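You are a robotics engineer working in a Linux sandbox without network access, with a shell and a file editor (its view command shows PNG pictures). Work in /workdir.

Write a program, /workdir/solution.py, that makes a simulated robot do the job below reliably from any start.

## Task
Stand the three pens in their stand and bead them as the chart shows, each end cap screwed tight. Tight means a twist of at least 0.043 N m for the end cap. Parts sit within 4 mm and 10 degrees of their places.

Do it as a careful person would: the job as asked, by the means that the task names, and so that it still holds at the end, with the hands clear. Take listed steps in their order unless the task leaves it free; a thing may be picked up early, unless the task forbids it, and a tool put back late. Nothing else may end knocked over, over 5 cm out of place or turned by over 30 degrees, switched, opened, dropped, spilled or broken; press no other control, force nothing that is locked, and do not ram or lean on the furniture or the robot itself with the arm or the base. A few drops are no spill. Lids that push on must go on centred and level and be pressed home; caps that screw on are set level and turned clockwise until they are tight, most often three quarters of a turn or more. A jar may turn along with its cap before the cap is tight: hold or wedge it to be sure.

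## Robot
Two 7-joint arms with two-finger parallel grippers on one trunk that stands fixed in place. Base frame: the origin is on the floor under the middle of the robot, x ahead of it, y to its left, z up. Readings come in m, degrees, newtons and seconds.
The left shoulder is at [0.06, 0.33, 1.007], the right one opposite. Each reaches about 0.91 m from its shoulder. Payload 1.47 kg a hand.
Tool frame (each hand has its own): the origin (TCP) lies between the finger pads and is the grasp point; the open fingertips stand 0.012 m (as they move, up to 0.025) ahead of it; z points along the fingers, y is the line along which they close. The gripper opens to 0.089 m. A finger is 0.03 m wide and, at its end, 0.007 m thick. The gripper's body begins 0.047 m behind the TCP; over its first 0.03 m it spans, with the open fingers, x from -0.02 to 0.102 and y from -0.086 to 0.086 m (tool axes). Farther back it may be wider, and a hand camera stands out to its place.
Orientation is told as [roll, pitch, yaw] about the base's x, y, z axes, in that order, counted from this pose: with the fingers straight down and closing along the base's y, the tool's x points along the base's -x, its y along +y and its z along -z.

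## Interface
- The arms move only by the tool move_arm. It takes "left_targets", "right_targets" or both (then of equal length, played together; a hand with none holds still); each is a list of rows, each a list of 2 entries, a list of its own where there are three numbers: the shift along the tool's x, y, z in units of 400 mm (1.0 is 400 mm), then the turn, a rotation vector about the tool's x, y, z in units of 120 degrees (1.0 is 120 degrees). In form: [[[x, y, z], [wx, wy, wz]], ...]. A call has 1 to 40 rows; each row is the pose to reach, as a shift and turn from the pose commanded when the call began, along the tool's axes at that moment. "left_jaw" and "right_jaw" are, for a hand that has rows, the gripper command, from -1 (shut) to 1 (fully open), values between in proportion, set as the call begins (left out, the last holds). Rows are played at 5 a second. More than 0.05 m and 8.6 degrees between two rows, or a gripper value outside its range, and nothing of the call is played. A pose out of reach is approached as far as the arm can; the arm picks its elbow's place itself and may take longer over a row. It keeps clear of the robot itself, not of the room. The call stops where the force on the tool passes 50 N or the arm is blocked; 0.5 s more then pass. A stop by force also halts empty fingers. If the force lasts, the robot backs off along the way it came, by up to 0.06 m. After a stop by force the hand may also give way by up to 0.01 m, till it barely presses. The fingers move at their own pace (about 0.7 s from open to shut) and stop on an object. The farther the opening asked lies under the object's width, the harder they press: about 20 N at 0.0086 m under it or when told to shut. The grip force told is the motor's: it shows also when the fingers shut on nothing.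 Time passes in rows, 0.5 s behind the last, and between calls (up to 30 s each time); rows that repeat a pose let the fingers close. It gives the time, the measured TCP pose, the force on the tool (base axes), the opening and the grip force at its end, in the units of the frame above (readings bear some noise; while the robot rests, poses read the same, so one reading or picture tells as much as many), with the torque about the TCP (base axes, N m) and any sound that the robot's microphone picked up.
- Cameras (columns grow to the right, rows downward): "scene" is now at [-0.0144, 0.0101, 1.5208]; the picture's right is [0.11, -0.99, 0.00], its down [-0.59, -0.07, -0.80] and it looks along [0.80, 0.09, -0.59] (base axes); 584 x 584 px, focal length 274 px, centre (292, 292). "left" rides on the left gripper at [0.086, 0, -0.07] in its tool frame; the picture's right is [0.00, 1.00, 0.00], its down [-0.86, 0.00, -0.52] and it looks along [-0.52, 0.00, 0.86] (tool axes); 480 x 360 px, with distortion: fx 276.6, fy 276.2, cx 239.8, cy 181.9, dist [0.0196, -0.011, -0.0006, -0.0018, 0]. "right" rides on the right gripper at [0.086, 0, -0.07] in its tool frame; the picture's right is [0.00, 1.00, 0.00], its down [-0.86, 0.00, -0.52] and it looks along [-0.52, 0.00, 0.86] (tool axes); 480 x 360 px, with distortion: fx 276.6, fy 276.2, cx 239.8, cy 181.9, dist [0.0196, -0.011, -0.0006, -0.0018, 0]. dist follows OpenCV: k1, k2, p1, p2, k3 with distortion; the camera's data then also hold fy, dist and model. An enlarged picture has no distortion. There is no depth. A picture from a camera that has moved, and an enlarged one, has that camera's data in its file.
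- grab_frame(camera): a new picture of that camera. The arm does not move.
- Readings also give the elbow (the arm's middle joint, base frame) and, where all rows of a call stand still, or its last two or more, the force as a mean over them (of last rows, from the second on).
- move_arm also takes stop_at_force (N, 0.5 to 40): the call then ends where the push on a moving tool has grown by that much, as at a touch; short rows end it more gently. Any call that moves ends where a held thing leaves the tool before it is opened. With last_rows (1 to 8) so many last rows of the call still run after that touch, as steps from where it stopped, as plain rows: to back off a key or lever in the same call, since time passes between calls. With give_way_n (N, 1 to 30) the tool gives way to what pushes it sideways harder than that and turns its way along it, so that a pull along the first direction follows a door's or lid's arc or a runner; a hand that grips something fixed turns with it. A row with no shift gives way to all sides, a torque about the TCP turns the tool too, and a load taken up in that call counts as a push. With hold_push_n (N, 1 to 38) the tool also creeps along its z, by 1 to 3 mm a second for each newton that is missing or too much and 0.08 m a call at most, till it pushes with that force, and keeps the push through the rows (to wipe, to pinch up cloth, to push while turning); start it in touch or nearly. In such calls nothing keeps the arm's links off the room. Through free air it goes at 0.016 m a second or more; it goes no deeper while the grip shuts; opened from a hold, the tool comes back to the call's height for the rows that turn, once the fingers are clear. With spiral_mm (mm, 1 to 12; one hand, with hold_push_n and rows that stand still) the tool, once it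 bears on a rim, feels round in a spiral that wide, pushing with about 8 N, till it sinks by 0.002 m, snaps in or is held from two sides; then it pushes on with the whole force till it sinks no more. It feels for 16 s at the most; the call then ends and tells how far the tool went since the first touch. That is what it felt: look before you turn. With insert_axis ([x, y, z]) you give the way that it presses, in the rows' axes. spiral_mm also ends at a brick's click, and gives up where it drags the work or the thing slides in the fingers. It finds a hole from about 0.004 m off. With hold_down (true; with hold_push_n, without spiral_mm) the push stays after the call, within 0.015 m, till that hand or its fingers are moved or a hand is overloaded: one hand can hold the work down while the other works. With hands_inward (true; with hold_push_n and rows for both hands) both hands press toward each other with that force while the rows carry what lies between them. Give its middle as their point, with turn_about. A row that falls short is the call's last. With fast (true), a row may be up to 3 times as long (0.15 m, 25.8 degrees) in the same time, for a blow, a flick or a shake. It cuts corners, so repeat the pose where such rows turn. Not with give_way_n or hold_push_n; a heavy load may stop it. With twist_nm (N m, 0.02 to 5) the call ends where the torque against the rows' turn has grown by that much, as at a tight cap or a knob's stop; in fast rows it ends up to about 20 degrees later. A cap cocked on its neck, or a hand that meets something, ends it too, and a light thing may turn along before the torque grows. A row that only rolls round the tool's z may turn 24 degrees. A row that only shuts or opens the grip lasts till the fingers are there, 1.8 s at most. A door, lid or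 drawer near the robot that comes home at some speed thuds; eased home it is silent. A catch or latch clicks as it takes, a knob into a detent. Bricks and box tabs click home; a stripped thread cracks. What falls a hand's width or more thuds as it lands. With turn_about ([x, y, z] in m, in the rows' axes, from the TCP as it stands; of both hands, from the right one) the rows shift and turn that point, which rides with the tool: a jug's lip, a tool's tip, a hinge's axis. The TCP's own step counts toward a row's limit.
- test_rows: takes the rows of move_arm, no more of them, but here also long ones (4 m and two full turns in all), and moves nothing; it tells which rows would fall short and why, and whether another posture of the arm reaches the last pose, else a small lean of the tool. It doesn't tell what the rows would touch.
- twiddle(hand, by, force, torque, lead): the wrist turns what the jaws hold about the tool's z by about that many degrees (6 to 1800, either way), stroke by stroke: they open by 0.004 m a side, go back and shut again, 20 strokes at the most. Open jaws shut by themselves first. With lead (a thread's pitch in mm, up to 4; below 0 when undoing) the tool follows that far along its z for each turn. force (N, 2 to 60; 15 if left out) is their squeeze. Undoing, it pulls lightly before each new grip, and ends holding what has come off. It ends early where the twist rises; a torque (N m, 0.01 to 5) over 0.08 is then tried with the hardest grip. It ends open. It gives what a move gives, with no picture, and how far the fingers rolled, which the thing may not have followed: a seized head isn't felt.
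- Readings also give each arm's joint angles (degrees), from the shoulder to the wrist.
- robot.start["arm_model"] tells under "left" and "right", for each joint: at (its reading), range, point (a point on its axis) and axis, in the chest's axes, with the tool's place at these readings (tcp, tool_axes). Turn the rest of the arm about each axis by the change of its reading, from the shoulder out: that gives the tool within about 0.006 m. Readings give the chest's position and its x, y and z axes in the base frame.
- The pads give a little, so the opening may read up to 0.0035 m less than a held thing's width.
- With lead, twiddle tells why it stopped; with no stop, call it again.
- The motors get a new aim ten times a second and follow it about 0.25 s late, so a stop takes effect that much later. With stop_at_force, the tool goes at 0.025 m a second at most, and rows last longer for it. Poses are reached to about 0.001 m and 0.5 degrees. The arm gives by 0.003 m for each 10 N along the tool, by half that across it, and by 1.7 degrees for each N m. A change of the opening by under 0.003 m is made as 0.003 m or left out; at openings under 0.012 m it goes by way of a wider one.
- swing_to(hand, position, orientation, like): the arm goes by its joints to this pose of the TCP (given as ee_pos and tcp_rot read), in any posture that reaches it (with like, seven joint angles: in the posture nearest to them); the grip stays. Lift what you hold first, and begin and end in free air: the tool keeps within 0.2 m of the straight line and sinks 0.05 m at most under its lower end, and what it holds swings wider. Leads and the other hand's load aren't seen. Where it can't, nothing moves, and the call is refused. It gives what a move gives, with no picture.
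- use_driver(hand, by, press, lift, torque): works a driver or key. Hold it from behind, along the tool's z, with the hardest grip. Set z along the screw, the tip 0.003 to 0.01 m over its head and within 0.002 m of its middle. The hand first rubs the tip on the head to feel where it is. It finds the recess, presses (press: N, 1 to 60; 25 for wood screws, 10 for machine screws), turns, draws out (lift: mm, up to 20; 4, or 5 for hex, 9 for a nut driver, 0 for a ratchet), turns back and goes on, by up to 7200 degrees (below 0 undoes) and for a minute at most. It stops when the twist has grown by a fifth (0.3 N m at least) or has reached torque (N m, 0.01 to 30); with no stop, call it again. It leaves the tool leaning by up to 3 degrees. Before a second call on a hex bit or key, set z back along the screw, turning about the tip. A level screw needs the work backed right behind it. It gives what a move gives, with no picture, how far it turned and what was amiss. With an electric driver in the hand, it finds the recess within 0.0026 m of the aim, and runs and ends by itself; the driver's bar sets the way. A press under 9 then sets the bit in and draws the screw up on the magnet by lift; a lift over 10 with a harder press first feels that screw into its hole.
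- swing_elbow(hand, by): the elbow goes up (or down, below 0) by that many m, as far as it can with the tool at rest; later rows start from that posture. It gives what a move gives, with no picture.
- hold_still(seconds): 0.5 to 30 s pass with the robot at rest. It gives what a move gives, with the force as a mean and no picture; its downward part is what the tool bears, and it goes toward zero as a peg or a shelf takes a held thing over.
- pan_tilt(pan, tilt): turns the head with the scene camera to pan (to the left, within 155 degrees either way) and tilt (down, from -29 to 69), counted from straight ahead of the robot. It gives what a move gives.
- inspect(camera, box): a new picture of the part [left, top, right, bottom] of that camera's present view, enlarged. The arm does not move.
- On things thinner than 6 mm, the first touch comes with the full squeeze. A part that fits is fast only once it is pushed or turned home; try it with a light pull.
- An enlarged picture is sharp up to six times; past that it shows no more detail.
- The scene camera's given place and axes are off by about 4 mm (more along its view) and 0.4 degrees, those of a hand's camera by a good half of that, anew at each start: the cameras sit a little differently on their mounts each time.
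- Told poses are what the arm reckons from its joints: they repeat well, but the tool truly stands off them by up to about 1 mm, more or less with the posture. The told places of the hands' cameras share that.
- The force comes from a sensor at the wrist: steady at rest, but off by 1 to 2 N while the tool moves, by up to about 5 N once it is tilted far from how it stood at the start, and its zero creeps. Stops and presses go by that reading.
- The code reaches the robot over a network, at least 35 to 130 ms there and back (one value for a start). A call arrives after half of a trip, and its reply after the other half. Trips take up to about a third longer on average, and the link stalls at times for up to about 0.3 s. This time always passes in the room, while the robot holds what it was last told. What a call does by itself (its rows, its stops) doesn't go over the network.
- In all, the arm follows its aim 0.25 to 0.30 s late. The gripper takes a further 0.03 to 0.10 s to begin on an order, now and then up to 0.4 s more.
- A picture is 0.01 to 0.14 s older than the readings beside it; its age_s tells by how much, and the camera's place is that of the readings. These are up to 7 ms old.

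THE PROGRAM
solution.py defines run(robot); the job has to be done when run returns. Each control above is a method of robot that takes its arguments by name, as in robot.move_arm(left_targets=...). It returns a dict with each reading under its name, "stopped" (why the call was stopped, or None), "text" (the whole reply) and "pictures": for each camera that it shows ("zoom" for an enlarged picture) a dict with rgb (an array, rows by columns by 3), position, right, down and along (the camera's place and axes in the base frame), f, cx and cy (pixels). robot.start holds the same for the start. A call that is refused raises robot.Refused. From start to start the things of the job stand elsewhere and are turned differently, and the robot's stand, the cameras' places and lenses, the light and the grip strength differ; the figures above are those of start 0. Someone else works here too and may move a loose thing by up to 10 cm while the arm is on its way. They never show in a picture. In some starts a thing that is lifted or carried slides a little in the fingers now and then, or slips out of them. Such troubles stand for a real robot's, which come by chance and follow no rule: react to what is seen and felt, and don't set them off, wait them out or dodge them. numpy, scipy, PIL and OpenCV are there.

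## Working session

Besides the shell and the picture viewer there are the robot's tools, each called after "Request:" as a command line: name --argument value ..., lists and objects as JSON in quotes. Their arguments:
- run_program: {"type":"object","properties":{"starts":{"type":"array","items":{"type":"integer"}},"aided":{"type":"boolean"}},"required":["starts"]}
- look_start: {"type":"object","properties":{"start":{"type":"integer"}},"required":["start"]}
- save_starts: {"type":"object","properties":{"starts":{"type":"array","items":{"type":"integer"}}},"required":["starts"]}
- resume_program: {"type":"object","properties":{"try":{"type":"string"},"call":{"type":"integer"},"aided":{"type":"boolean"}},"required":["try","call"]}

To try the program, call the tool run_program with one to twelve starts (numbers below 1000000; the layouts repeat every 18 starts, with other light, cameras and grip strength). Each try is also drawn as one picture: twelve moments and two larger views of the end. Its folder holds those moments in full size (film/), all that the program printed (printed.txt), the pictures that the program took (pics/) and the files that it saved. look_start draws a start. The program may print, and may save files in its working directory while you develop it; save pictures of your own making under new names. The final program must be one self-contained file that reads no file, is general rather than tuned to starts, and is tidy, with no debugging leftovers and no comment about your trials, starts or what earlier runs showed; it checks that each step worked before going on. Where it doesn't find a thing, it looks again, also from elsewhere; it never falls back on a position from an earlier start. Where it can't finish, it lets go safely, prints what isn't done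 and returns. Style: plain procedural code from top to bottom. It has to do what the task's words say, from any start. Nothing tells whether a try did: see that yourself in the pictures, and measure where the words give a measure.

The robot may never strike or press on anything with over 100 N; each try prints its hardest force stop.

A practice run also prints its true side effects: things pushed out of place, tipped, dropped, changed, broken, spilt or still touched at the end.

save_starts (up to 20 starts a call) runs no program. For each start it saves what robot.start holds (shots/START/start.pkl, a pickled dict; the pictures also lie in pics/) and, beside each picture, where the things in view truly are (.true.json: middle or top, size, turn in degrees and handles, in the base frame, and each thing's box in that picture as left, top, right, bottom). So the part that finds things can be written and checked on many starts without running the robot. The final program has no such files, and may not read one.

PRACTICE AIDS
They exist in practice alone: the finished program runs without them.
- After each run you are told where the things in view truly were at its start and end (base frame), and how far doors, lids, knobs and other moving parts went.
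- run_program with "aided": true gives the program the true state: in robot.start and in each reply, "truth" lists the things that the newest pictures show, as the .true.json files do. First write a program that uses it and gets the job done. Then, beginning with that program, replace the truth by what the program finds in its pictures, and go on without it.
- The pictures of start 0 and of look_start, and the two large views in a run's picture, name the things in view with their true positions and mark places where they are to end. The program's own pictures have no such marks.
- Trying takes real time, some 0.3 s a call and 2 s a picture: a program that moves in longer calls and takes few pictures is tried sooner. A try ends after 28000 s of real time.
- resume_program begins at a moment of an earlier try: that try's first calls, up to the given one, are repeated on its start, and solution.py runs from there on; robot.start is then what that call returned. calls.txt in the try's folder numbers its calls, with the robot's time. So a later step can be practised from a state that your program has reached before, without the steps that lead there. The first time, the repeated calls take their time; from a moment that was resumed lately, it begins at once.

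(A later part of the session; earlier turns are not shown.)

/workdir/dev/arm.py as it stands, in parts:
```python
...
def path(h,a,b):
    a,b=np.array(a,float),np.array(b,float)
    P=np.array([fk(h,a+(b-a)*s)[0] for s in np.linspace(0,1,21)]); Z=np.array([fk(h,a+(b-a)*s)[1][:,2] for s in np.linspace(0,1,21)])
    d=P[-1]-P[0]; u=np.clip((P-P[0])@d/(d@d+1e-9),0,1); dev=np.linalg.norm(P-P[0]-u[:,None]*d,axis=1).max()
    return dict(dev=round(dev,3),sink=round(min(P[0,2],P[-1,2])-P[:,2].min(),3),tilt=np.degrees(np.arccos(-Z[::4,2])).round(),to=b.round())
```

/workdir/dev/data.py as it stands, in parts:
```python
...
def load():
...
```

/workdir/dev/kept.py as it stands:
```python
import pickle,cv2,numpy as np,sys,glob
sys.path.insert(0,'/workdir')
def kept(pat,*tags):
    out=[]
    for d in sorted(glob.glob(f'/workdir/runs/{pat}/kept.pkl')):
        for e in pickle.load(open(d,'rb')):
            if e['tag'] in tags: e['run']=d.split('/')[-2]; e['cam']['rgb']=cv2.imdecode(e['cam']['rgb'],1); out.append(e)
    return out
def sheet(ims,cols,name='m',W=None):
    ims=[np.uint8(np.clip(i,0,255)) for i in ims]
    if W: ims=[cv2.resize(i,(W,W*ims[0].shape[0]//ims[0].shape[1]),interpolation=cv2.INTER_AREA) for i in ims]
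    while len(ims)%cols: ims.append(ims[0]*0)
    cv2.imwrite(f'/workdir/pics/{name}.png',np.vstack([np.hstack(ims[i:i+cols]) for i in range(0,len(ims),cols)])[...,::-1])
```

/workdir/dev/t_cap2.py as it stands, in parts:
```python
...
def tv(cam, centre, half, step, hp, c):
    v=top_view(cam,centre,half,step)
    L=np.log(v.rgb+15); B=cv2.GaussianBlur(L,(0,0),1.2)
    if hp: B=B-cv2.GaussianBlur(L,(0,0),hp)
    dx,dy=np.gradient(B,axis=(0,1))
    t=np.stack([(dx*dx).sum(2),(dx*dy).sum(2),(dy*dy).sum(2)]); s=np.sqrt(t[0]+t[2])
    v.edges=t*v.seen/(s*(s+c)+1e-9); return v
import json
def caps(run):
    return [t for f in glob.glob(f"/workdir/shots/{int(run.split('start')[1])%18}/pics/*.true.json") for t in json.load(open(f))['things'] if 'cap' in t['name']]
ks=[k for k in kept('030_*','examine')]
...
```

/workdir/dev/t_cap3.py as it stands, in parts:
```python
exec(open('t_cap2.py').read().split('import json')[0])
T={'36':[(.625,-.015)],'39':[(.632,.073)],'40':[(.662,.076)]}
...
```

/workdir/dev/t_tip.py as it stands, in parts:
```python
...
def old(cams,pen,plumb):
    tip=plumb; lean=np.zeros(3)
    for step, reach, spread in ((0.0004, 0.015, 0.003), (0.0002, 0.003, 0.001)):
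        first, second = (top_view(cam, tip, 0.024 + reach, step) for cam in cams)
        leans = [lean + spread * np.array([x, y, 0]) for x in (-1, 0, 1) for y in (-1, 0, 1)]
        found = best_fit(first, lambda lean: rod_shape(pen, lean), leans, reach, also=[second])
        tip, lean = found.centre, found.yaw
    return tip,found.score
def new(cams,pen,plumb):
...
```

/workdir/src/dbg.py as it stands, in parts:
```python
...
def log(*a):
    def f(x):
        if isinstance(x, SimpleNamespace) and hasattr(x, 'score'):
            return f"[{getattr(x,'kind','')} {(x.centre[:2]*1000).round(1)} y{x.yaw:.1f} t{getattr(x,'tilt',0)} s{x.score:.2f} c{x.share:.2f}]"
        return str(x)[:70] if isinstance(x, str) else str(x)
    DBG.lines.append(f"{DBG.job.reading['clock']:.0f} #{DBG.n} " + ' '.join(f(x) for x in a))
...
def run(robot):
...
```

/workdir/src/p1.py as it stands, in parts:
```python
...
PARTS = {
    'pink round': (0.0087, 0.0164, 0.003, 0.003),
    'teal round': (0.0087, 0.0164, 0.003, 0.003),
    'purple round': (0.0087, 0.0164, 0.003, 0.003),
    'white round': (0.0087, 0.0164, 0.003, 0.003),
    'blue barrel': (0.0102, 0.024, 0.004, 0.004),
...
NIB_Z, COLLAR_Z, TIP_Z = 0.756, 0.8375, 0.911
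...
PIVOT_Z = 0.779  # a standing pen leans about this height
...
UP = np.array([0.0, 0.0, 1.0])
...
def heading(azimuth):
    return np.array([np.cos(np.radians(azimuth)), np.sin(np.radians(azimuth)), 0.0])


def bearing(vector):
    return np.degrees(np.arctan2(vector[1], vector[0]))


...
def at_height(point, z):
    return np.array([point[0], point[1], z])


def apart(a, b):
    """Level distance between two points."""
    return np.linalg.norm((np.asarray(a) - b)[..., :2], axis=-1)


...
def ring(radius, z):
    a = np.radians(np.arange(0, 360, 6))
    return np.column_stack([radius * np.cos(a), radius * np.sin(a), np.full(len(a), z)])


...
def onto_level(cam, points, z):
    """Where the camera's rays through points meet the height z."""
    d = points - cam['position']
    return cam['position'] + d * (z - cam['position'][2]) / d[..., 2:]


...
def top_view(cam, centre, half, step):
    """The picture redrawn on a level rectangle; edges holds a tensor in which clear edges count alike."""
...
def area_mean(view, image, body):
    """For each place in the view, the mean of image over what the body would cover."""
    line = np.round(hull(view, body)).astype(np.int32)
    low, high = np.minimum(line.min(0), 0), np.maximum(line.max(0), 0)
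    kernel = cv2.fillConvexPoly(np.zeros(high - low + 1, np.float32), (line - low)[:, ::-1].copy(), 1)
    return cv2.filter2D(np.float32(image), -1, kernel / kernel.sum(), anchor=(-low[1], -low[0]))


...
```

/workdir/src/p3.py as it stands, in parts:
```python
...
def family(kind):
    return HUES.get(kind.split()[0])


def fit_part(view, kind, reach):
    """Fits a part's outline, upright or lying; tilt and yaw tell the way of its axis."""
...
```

View /workdir/pics/m.png

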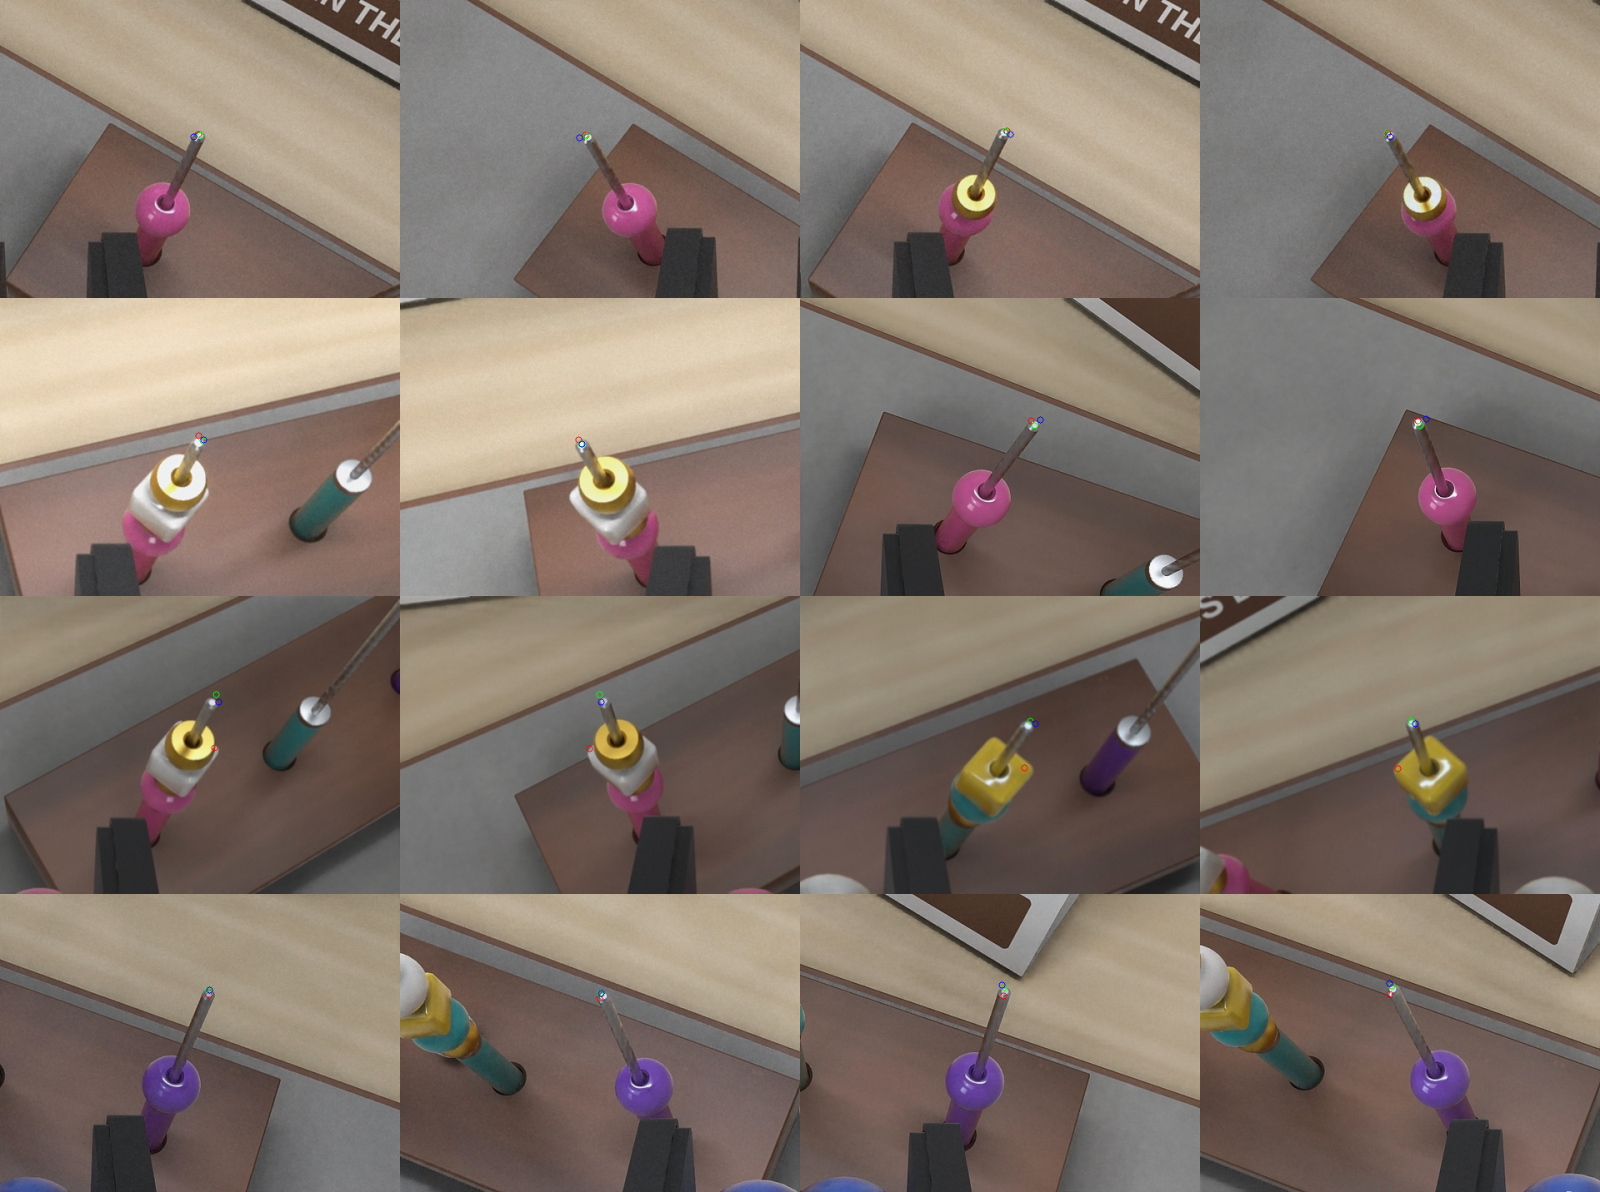

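```bash
cd /workdir/dev; cat > t_tip2.py <<'E'
exec(open('t_tip.py').read().split('ims=[]')[0])
import os
if os.path.exists('tips.pkl'): R=pickle.load(open('tips.pkl','rb'))
else:
    R=[]
    for a,b in pairs:
        pen=a['pen']; plumb=a['plumb']
        cams=[{**k['cam'],'rgb':np.float32(k['cam']['rgb'])} for k in (a,b)]
        R.append(new(cams,pen,plumb) if pen.parts else (*old(cams,pen,plumb),plumb,0))
    pickle.dump(R,open('tips.pkl','wb'))
ims=[];D=[]
for (a,b),(t,s,g,ts) in zip(pairs,R):
    cams=[{**k['cam'],'rgb':np.float32(k['cam']['rgb'])} for k in (a,b)]
    vs=[top_view(c,t,0.006,0.0001) for c in cams]
    ims.append(np.hstack([v.rgb[::-1,::-1] for v in vs]).copy())
    for x in (60,181): cv2.circle(ims[-1],(x,60),15,(255,0,0),1)
sheet(ims,7)
E
time python3 t_tip2.py
```

```text
real	0m27.468s
user	0m27.416s
sys	0m0.205s
```

View /workdir/pics/m.png

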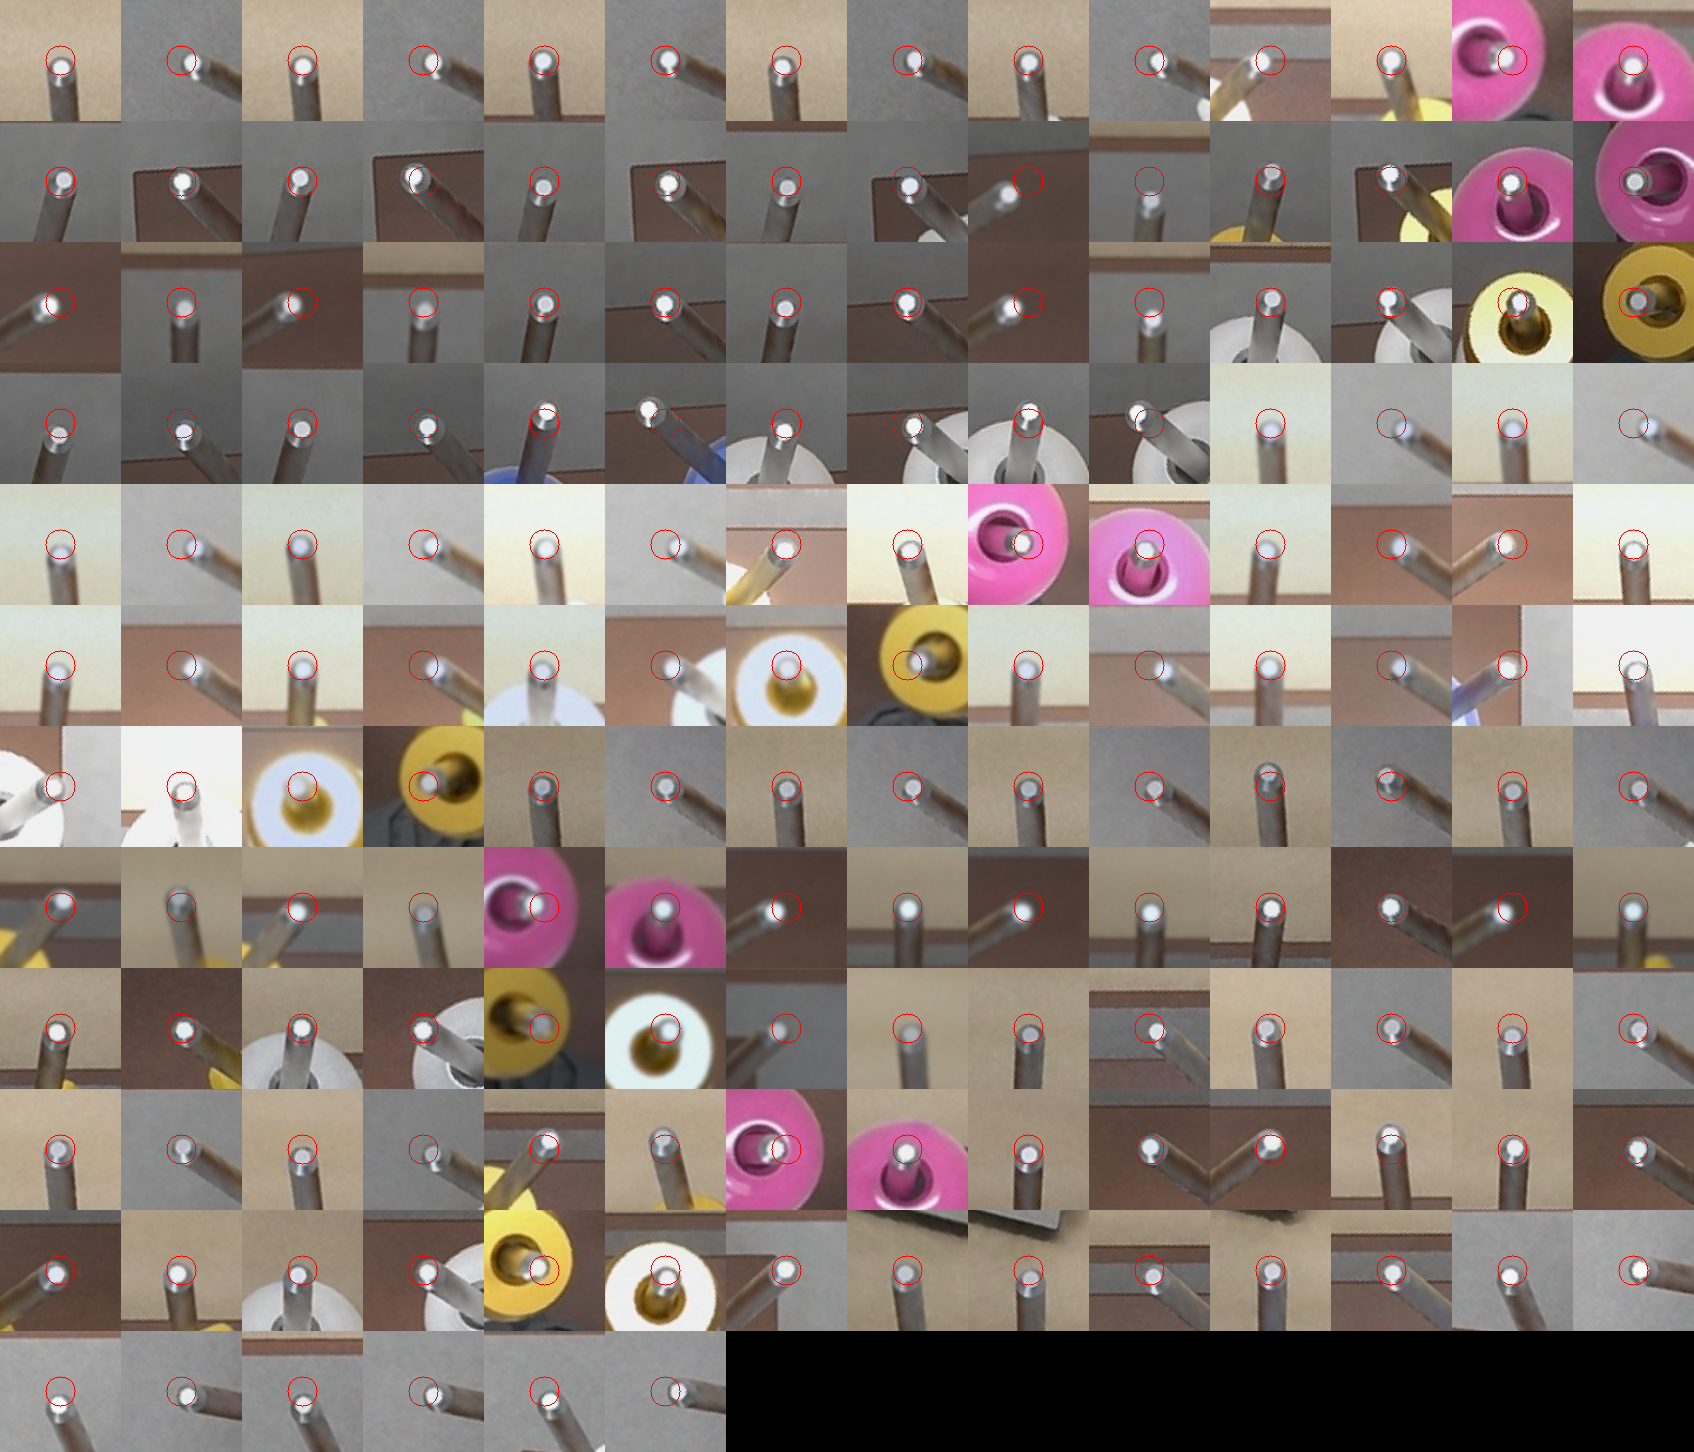

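```bash
cd /workdir/dev; cat > t_tip3.py <<'E'
exec(open('t_tip.py').read().split('ims=[]')[0])
R=pickle.load(open('tips.pkl','rb'))
def disc(cams,guess,pen,plumb):
    best=(-9,)
    for dz in np.arange(-0.004,0.0041,0.0005):
        score=0
        for cam in cams:
            v=top_view(cam,guess+dz*UP,0.008,0.00015)
            L=np.log(v.rgb[...,2]+15)
            sc=(area_mean(v,L,ring(0.0008,0))-area_mean(v,L,ring(0.0014,0)))*1.5
            score=score+np.sqrt(np.maximum(sc,0))
        score=score*(apart(v.points,guess)<0.005)
        c=np.unravel_index(score.argmax(),score.shape)
        if score[c]>best[0]: best=(score[c],v.points[c])
    return best
ims=[];D=[]
for (a,b),(t,s,g,ts) in zip(pairs,R):
    cams=[{**k['cam'],'rgb':np.float32(k['cam']['rgb'])} for k in (a,b)]
    sc,p=disc(cams,g if a['pen'].parts else t,a['pen'],a['plumb'])
    D.append([*((p-t)*1000),sc]); 
    vs=[top_view(c,p,0.006,0.0001) for c in cams]
    ims.append(np.hstack([v.rgb[::-1,::-1] for v in vs]).copy())
    for x in (60,181): cv2.circle(ims[-1],(x,60),15,(255,0,0),1)
    cv2.putText(ims[-1],f"{a['run'][-2:]}{a['hand'][0]} d{apart(p,t)*1000:.1f} z{(p-t)[2]*1000:.1f} s{sc:.2f}",(3,14),0,0.5,(0,255,0),1)
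sheet(ims,7)
D=np.array(D); print(np.percentile(D,[0,10,50,90,100],axis=0).round(2))
E
time python3 t_tip3.py
```

```text
[[-0.6  -0.8  -4.    1.04]
 [-0.36 -0.26 -3.5   1.1 ]
 [ 0.15  0.   -2.    1.3 ]
 [ 0.6   0.35  0.55  1.48]
 [ 0.9   0.75  4.    1.56]]
real	0m7.622s
user	0m7.713s
sys	0m0.096s
```

View /workdir/pics/m.png

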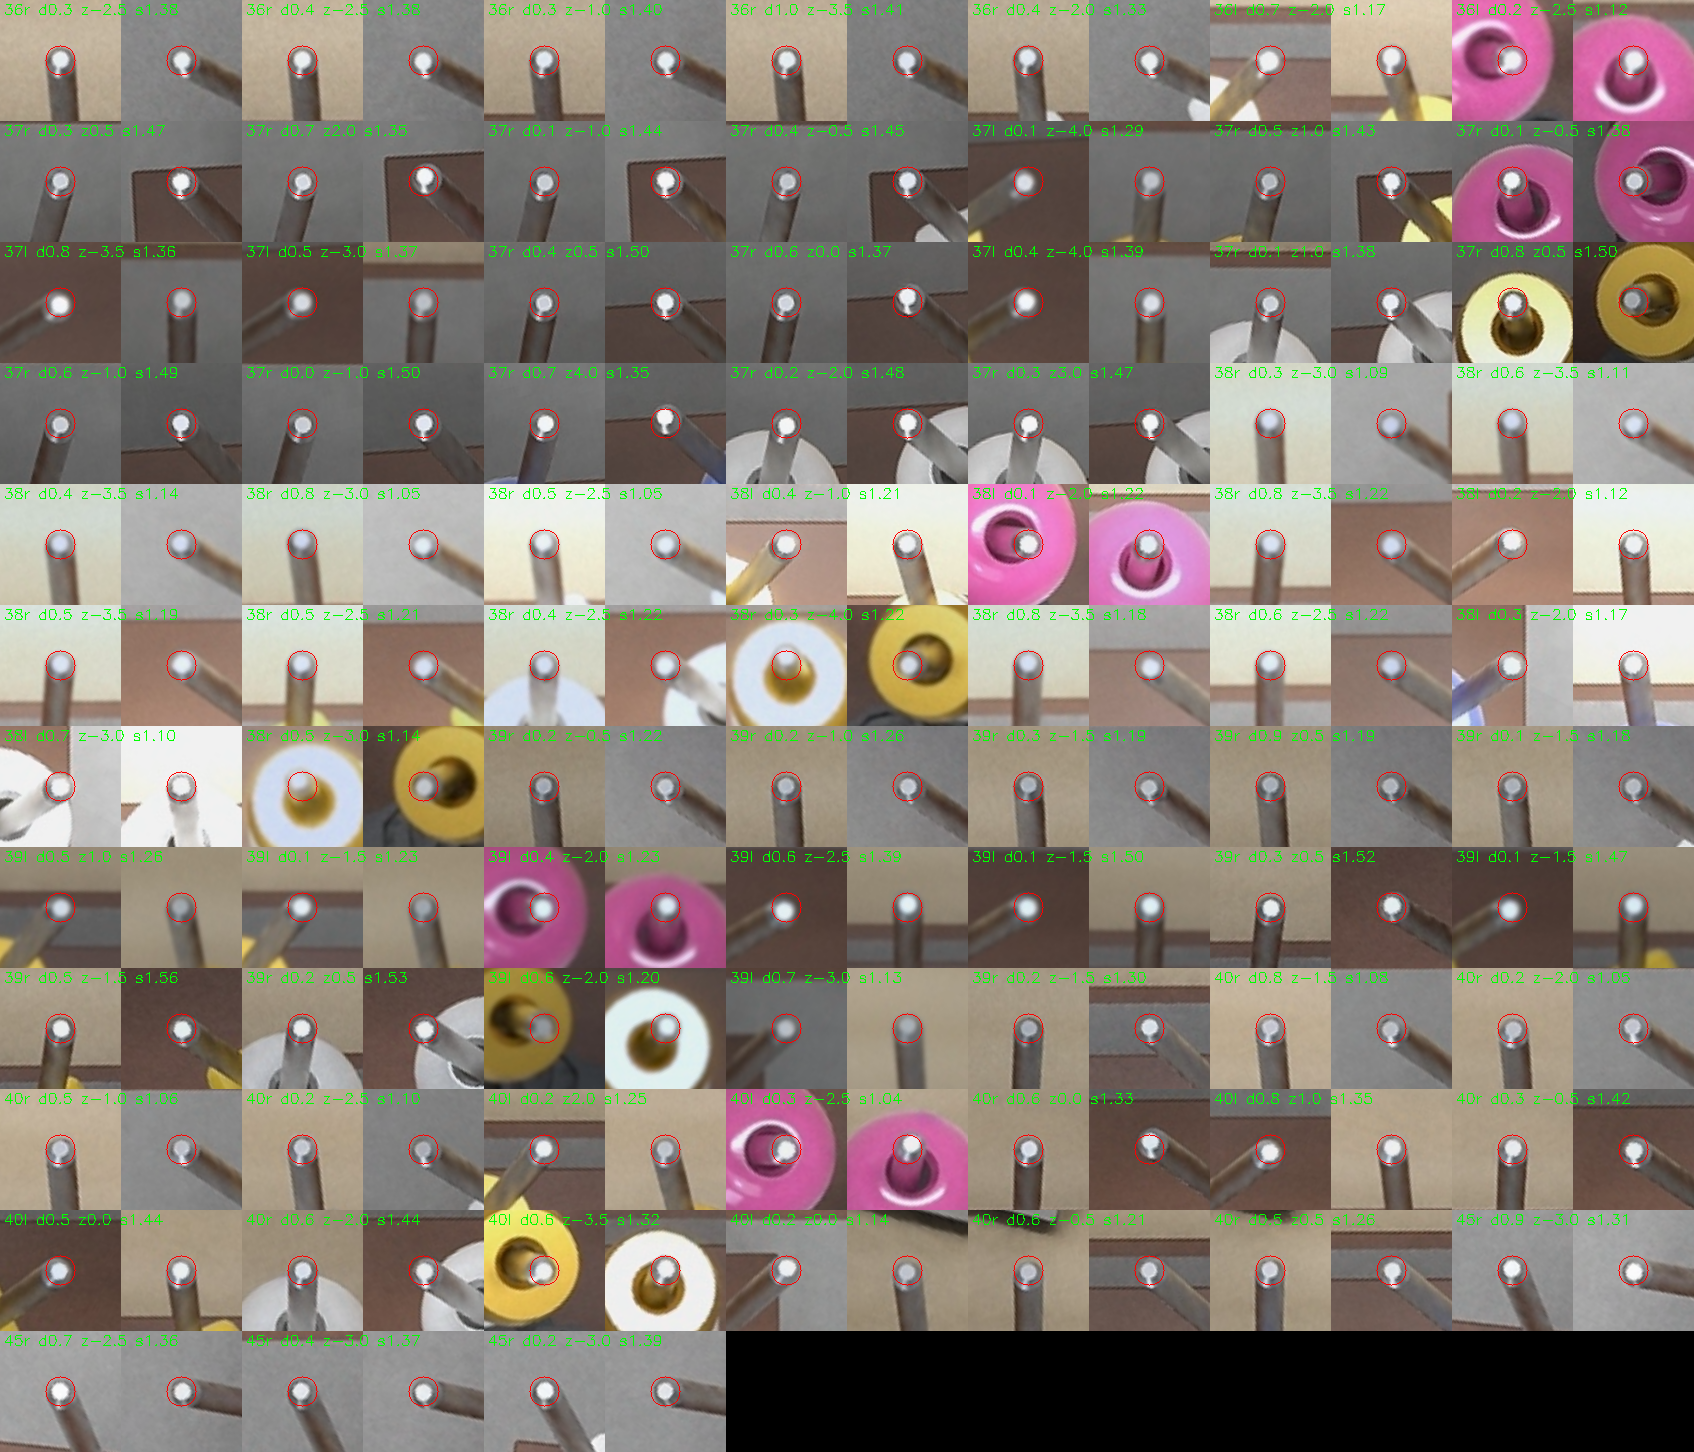

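```bash
cd /workdir/dev; cat > t_tip4.py <<'E'
exec(open('t_tip.py').read().split('ims=[]')[0])
R=pickle.load(open('tips.pkl','rb'))
def disc(cams,guess,reach):
    best=(-9,)
    for dz in np.arange(-0.005,0.0051,0.0005):
        score=0
        for cam in cams:
            v=top_view(cam,guess+dz*UP,reach+0.003,0.00015)
            L=np.log(v.rgb[...,2]+15)
            sc=(area_mean(v,L,ring(0.0008,0))-area_mean(v,L,ring(0.0014,0)))*1.5
            score=score+np.sqrt(np.maximum(sc,0))
        score=score*(apart(v.points,guess)<reach)
        c=np.unravel_index(score.argmax(),score.shape)
        if score[c]>best[0]: best=(score[c],v.points[c],score,v.points)
    return best
rows=[]
for (a,b),(t,s,g,ts) in zip(pairs,R):
    cams=[{**k['cam'],'rgb':np.float32(k['cam']['rgb'])} for k in (a,b)]
    sc,p,S,P=disc(cams,a['plumb'],0.013)
    second=(S*(apart(P,p)>0.0025)).max()
    if apart(p,t)>0.0012 or second>0.75*sc: print('wide',a['run'],a['n'],len(a['pen'].parts),round(apart(p,t)*1000,1),round(sc,2),round(second,2))
    tr=[x for x in (b['truth'] or []) if 'bead' in x['name'] and apart(x['centre'],a['plumb'])<0.012 and 0.83<x['centre'][2]<0.91]
    if not tr or not a['pen'].parts: continue
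    top=max(tr,key=lambda x:x['centre'][2]); c=np.array(top['centre'])
    if c[2]<0.865: continue
    st=[x for x in b['truth'] if 'stand' in x['name']]
    piv=at_height(a['plumb'],PIVOT_Z); true=piv+(c-piv)*(TIP_Z-PIVOT_Z)/(c[2]-PIVOT_Z)
    mid={'position':(cams[0]['position']+cams[1]['position'])/2}
    fixed=onto_level(mid,p,TIP_Z); f=heading(bearing(a['pose'][1][:,2]))
    rows.append([(p[2]-TIP_Z)*1000,(p-true)@f*1000,(fixed-true)@f*1000,(t-true)@f*1000,(p-true)@np.cross(UP,f)*1000,int(a['run'][-2:])*2+(a['hand']=='left')])
r=np.array(rows); print(len(r),'mean',r.mean(0).round(2),'std',r.std(0).round(2))
print('slope',np.polyfit(r[:,0],r[:,1],1).round(2))
w=r.copy()
for k in set(r[:,5]):
    m=r[:,5]==k; print(int(k)//2,'rl'[int(k)%2],m.sum(),r[m].mean(0)[:5].round(1),r[m].std(0)[:5].round(1)); w[m]-=r[m].mean(0)
print('within',w.std(0).round(2),np.polyfit(w[:,0],w[:,1],1).round(2))
E
time python3 t_tip4.py
```

```text
wide 030_start36 227 4 0.7 1.17 1.1
wide 030_start36 263 5 0.2 1.12 0.88
wide 030_start37 218 4 0.3 1.34 1.13
wide 030_start37 355 5 0.1 1.37 1.11
wide 030_start37 605 5 0.8 1.5 1.37
wide 030_start38 233 4 0.4 1.19 0.97
wide 030_start38 265 5 0.3 1.22 1.12
wide 030_start38 442 5 0.3 1.23 1.13
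wide 030_start38 662 4 0.5 1.14 1.09
wide 030_start39 261 4 0.2 1.26 1.07
wide 030_start39 268 4 14.7 1.24 0.87
wide 030_start39 586 5 0.6 1.2 1.1
wide 030_start40 143 1 0.2 1.05 0.84
wide 030_start40 221 4 11.4 1.29 1.02
wide 030_start40 318 5 15.7 1.05 1.03
wide 030_start40 846 5 0.6 1.32 1.14
wide 030_start40 962 0 0.2 1.14 0.86
38 mean [-1.28 -1.26 -1.69 -0.5  -0.56 77.13] std [2.11 3.2  2.99 0.87 2.62 3.34]
slope [-0.59 -2.  ]
36 r 1 [-2.  -1.1 -1.9 -1.4 -1.6] [0. 0. 0. 0. 0.]
36 l 2 [-2.2  0.1 -0.6 -0.2 -1.3] [0.2 0.9 0.8 0.7 0.9]
37 r 8 [ 0.9 -0.6 -0.2 -0.4 -0.4] [1.9 1.2 0.6 1.  0.9]
37 l 2 [-5.  -0.1 -2.2 -0.7 -2. ] [0.  0.4 0.5 0.1 1. ]
38 r 5 [-3.  -0.2 -1.1 -0.5  0.9] [0.8 0.5 0.5 0.5 0.5]
38 l 4 [-2.  -0.3 -1.  -0.4  0.1] [0.7 0.4 0.2 0.1 0.4]
39 r 3 [-1.  -0.1 -0.5 -0.2  1.6] [0.7 0.4 0.5 0.3 0.7]
39 l 5 [-0.1 -3.  -2.9 -0.2 -0.6] [2.2 6.1 5.5 0.5 1.1]
40 r 3 [-1.5 -0.7 -1.4 -1.   0. ] [1.1 0.6 0.5 0.4 0.2]
40 l 4 [-1.4 -4.7 -5.   0.  -3.7] [1.5 4.9 4.8 0.7 6.5]
45 r 1 [-3.  -3.7 -5.  -3.9 -1.9] [0. 0. 0. 0. 0.]
within [1.38 2.8  2.56 0.6  2.21 0.  ] [-1.15 -0.  ]
real	0m32.685s
user	0m32.562s
sys	0m0.229s
```

```bash
cd /workdir/dev; cat > t_ex.py <<'E'
exec(open('t_cap2.py').read().split('import json')[0])
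import json
def shots(run):
    return [t for f in glob.glob(f"/workdir/shots/{int(run.split('start')[1])%18}/pics/*.true.json") for t in json.load(open(f))['things'] if 'cap' in t['name']]
res={}
for k in kept('030_*','examine'):
    cam=dict(k['cam']); cam['rgb']=np.float32(cam['rgb'])
    tr=[t for t in (k['truth'] or [])+shots(k['run']) if ('bead' in t['name'] or 'cap' in t['name']) and apart(t['centre'],k['centre'])<0.018 and t['centre'][2]<0.78]
    for hp,c in ((0,.05),(2.5,.01)):
        v=tv(cam,k['centre'],0.034,0.00025,hp,c)
        fs=sorted([fit_part(v,kind,0.018) for kind in PARTS if family(kind)==family(k['kind'])],key=lambda f:-f.score); f=fs[0]
        L=np.log(v.rgb.max(2)+15); b=L[apart(v.points,f.centre)<0.0045]
        name=tr[0]['name'].replace(' bead','') if tr else ('capish' if f.kind=='end cap' and b.std()>.15 and f.score>0.33 else 'none')
        err=apart(onto_level(cam,f.centre,tr[0]['centre'][2]),np.array(tr[0]['centre']))*1000 if tr else 0
        lying=tr[0]['tilt']>45 and tr[0]['tilt']<135 if tr else False
        res.setdefault((name,hp),[]).append((f.score,err,b.std(),f.kind==name,(f.tilt>0)==lying,f.score-(fs[1].score if len(fs)>1 else 0)))
for key in sorted(res):
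    a=np.array(res[key]); print(key,len(a),'score',np.percentile(a[:,0],[0,50,100]).round(2),'err',np.percentile(a[:,1],[50,100]).round(1),'std',np.percentile(a[:,2],[0,50,100]).round(2),'kind',a[:,3].mean().round(2),'tilt',a[:,4].mean().round(2),'margin',a[:,5].min().round(2))
E
time python3 t_ex.py
```

```text
('blue barrel', 0) 4 score [0.64 0.65 0.65] err [0.8 1.5] std [0.69 0.73 0.76] kind 1.0 tilt 1.0 margin 0.64
('blue barrel', 2.5) 4 score [0.72 0.76 0.77] err [1.  1.5] std [0.69 0.73 0.76] kind 1.0 tilt 1.0 margin 0.72
('capish', 0) 30 score [0.4  0.43 0.63] err [0. 0.] std [0.26 0.29 0.31] kind 0.0 tilt 1.0 margin 0.06
('capish', 2.5) 30 score [0.41 0.48 0.74] err [0. 0.] std [0.23 0.27 0.31] kind 0.0 tilt 1.0 margin 0.14
('gold spacer', 0) 18 score [0.59 0.74 0.77] err [0.7 1.7] std [0.22 0.59 0.76] kind 1.0 tilt 1.0 margin 0.26
('gold spacer', 2.5) 18 score [0.72 0.89 0.93] err [0.7 1.5] std [0.22 0.6  0.76] kind 1.0 tilt 1.0 margin 0.34
('none', 0) 70 score [0.06 0.37 0.78] err [0. 0.] std [0.   0.02 0.84] kind 0.0 tilt 0.54 margin 0.0
('none', 2.5) 70 score [0.07 0.43 0.92] err [0. 0.] std [0.   0.02 0.84] kind 0.0 tilt 0.3 margin 0.0
('pink round', 0) 16 score [0.62 0.64 0.67] err [0.9 1.6] std [0.07 0.65 0.77] kind 1.0 tilt 0.81 margin 0.62
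('pink round', 2.5) 16 score [0.71 0.77 0.81] err [0.9 1.8] std [0.07 0.65 0.77] kind 1.0 tilt 0.38 margin 0.71
('purple round', 0) 4 score [0.6  0.63 0.65] err [0.7 1.1] std [0.62 0.65 0.77] kind 1.0 tilt 0.0 margin 0.6
('purple round', 2.5) 4 score [0.74 0.78 0.79] err [0.8 1.3] std [0.62 0.65 0.77] kind 1.0 tilt 0.0 margin 0.74
('teal round', 0) 4 score [0.65 0.68 0.7 ] err [0.9 1.3] std [0.7  0.72 0.79] kind 1.0 tilt 0.75 margin 0.65
('teal round', 2.5) 4 score [0.75 0.78 0.81] err [1.  1.3] std [0.7  0.72 0.79] kind 1.0 tilt 0.0 margin 0.75
('white cube', 0) 6 score [0.77 0.81 0.83] err [0.7 1.8] std [0.58 0.75 0.83] kind 1.0 tilt 1.0 margin 0.28
('white cube', 2.5) 6 score [0.83 0.84 0.88] err [0.7 1.6] std [0.58 0.76 0.83] kind 1.0 tilt 1.0 margin 0.19
('white round', 0) 9 score [0.72 0.74 0.75] err [0.8 1.4] std [0.58 0.6  0.86] kind 1.0 tilt 1.0 margin 0.25
('white round', 2.5) 9 score [0.75 0.77 0.82] err [1.1 1.4] std [0.58 0.6  0.85] kind 1.0 tilt 0.89 margin 0.21
('yellow cube', 0) 4 score [0.75 0.76 0.77] err [0.7 1.3] std [0.56 0.74 0.76] kind 1.0 tilt 1.0 margin 0.22
('yellow cube', 2.5) 4 score [0.82 0.83 0.85] err [0.7 1.3] std [0.56 0.74 0.76] kind 1.0 tilt 1.0 margin 0.26
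real	5m52.915s
user	5m51.135s
sys	0m0.160s
```

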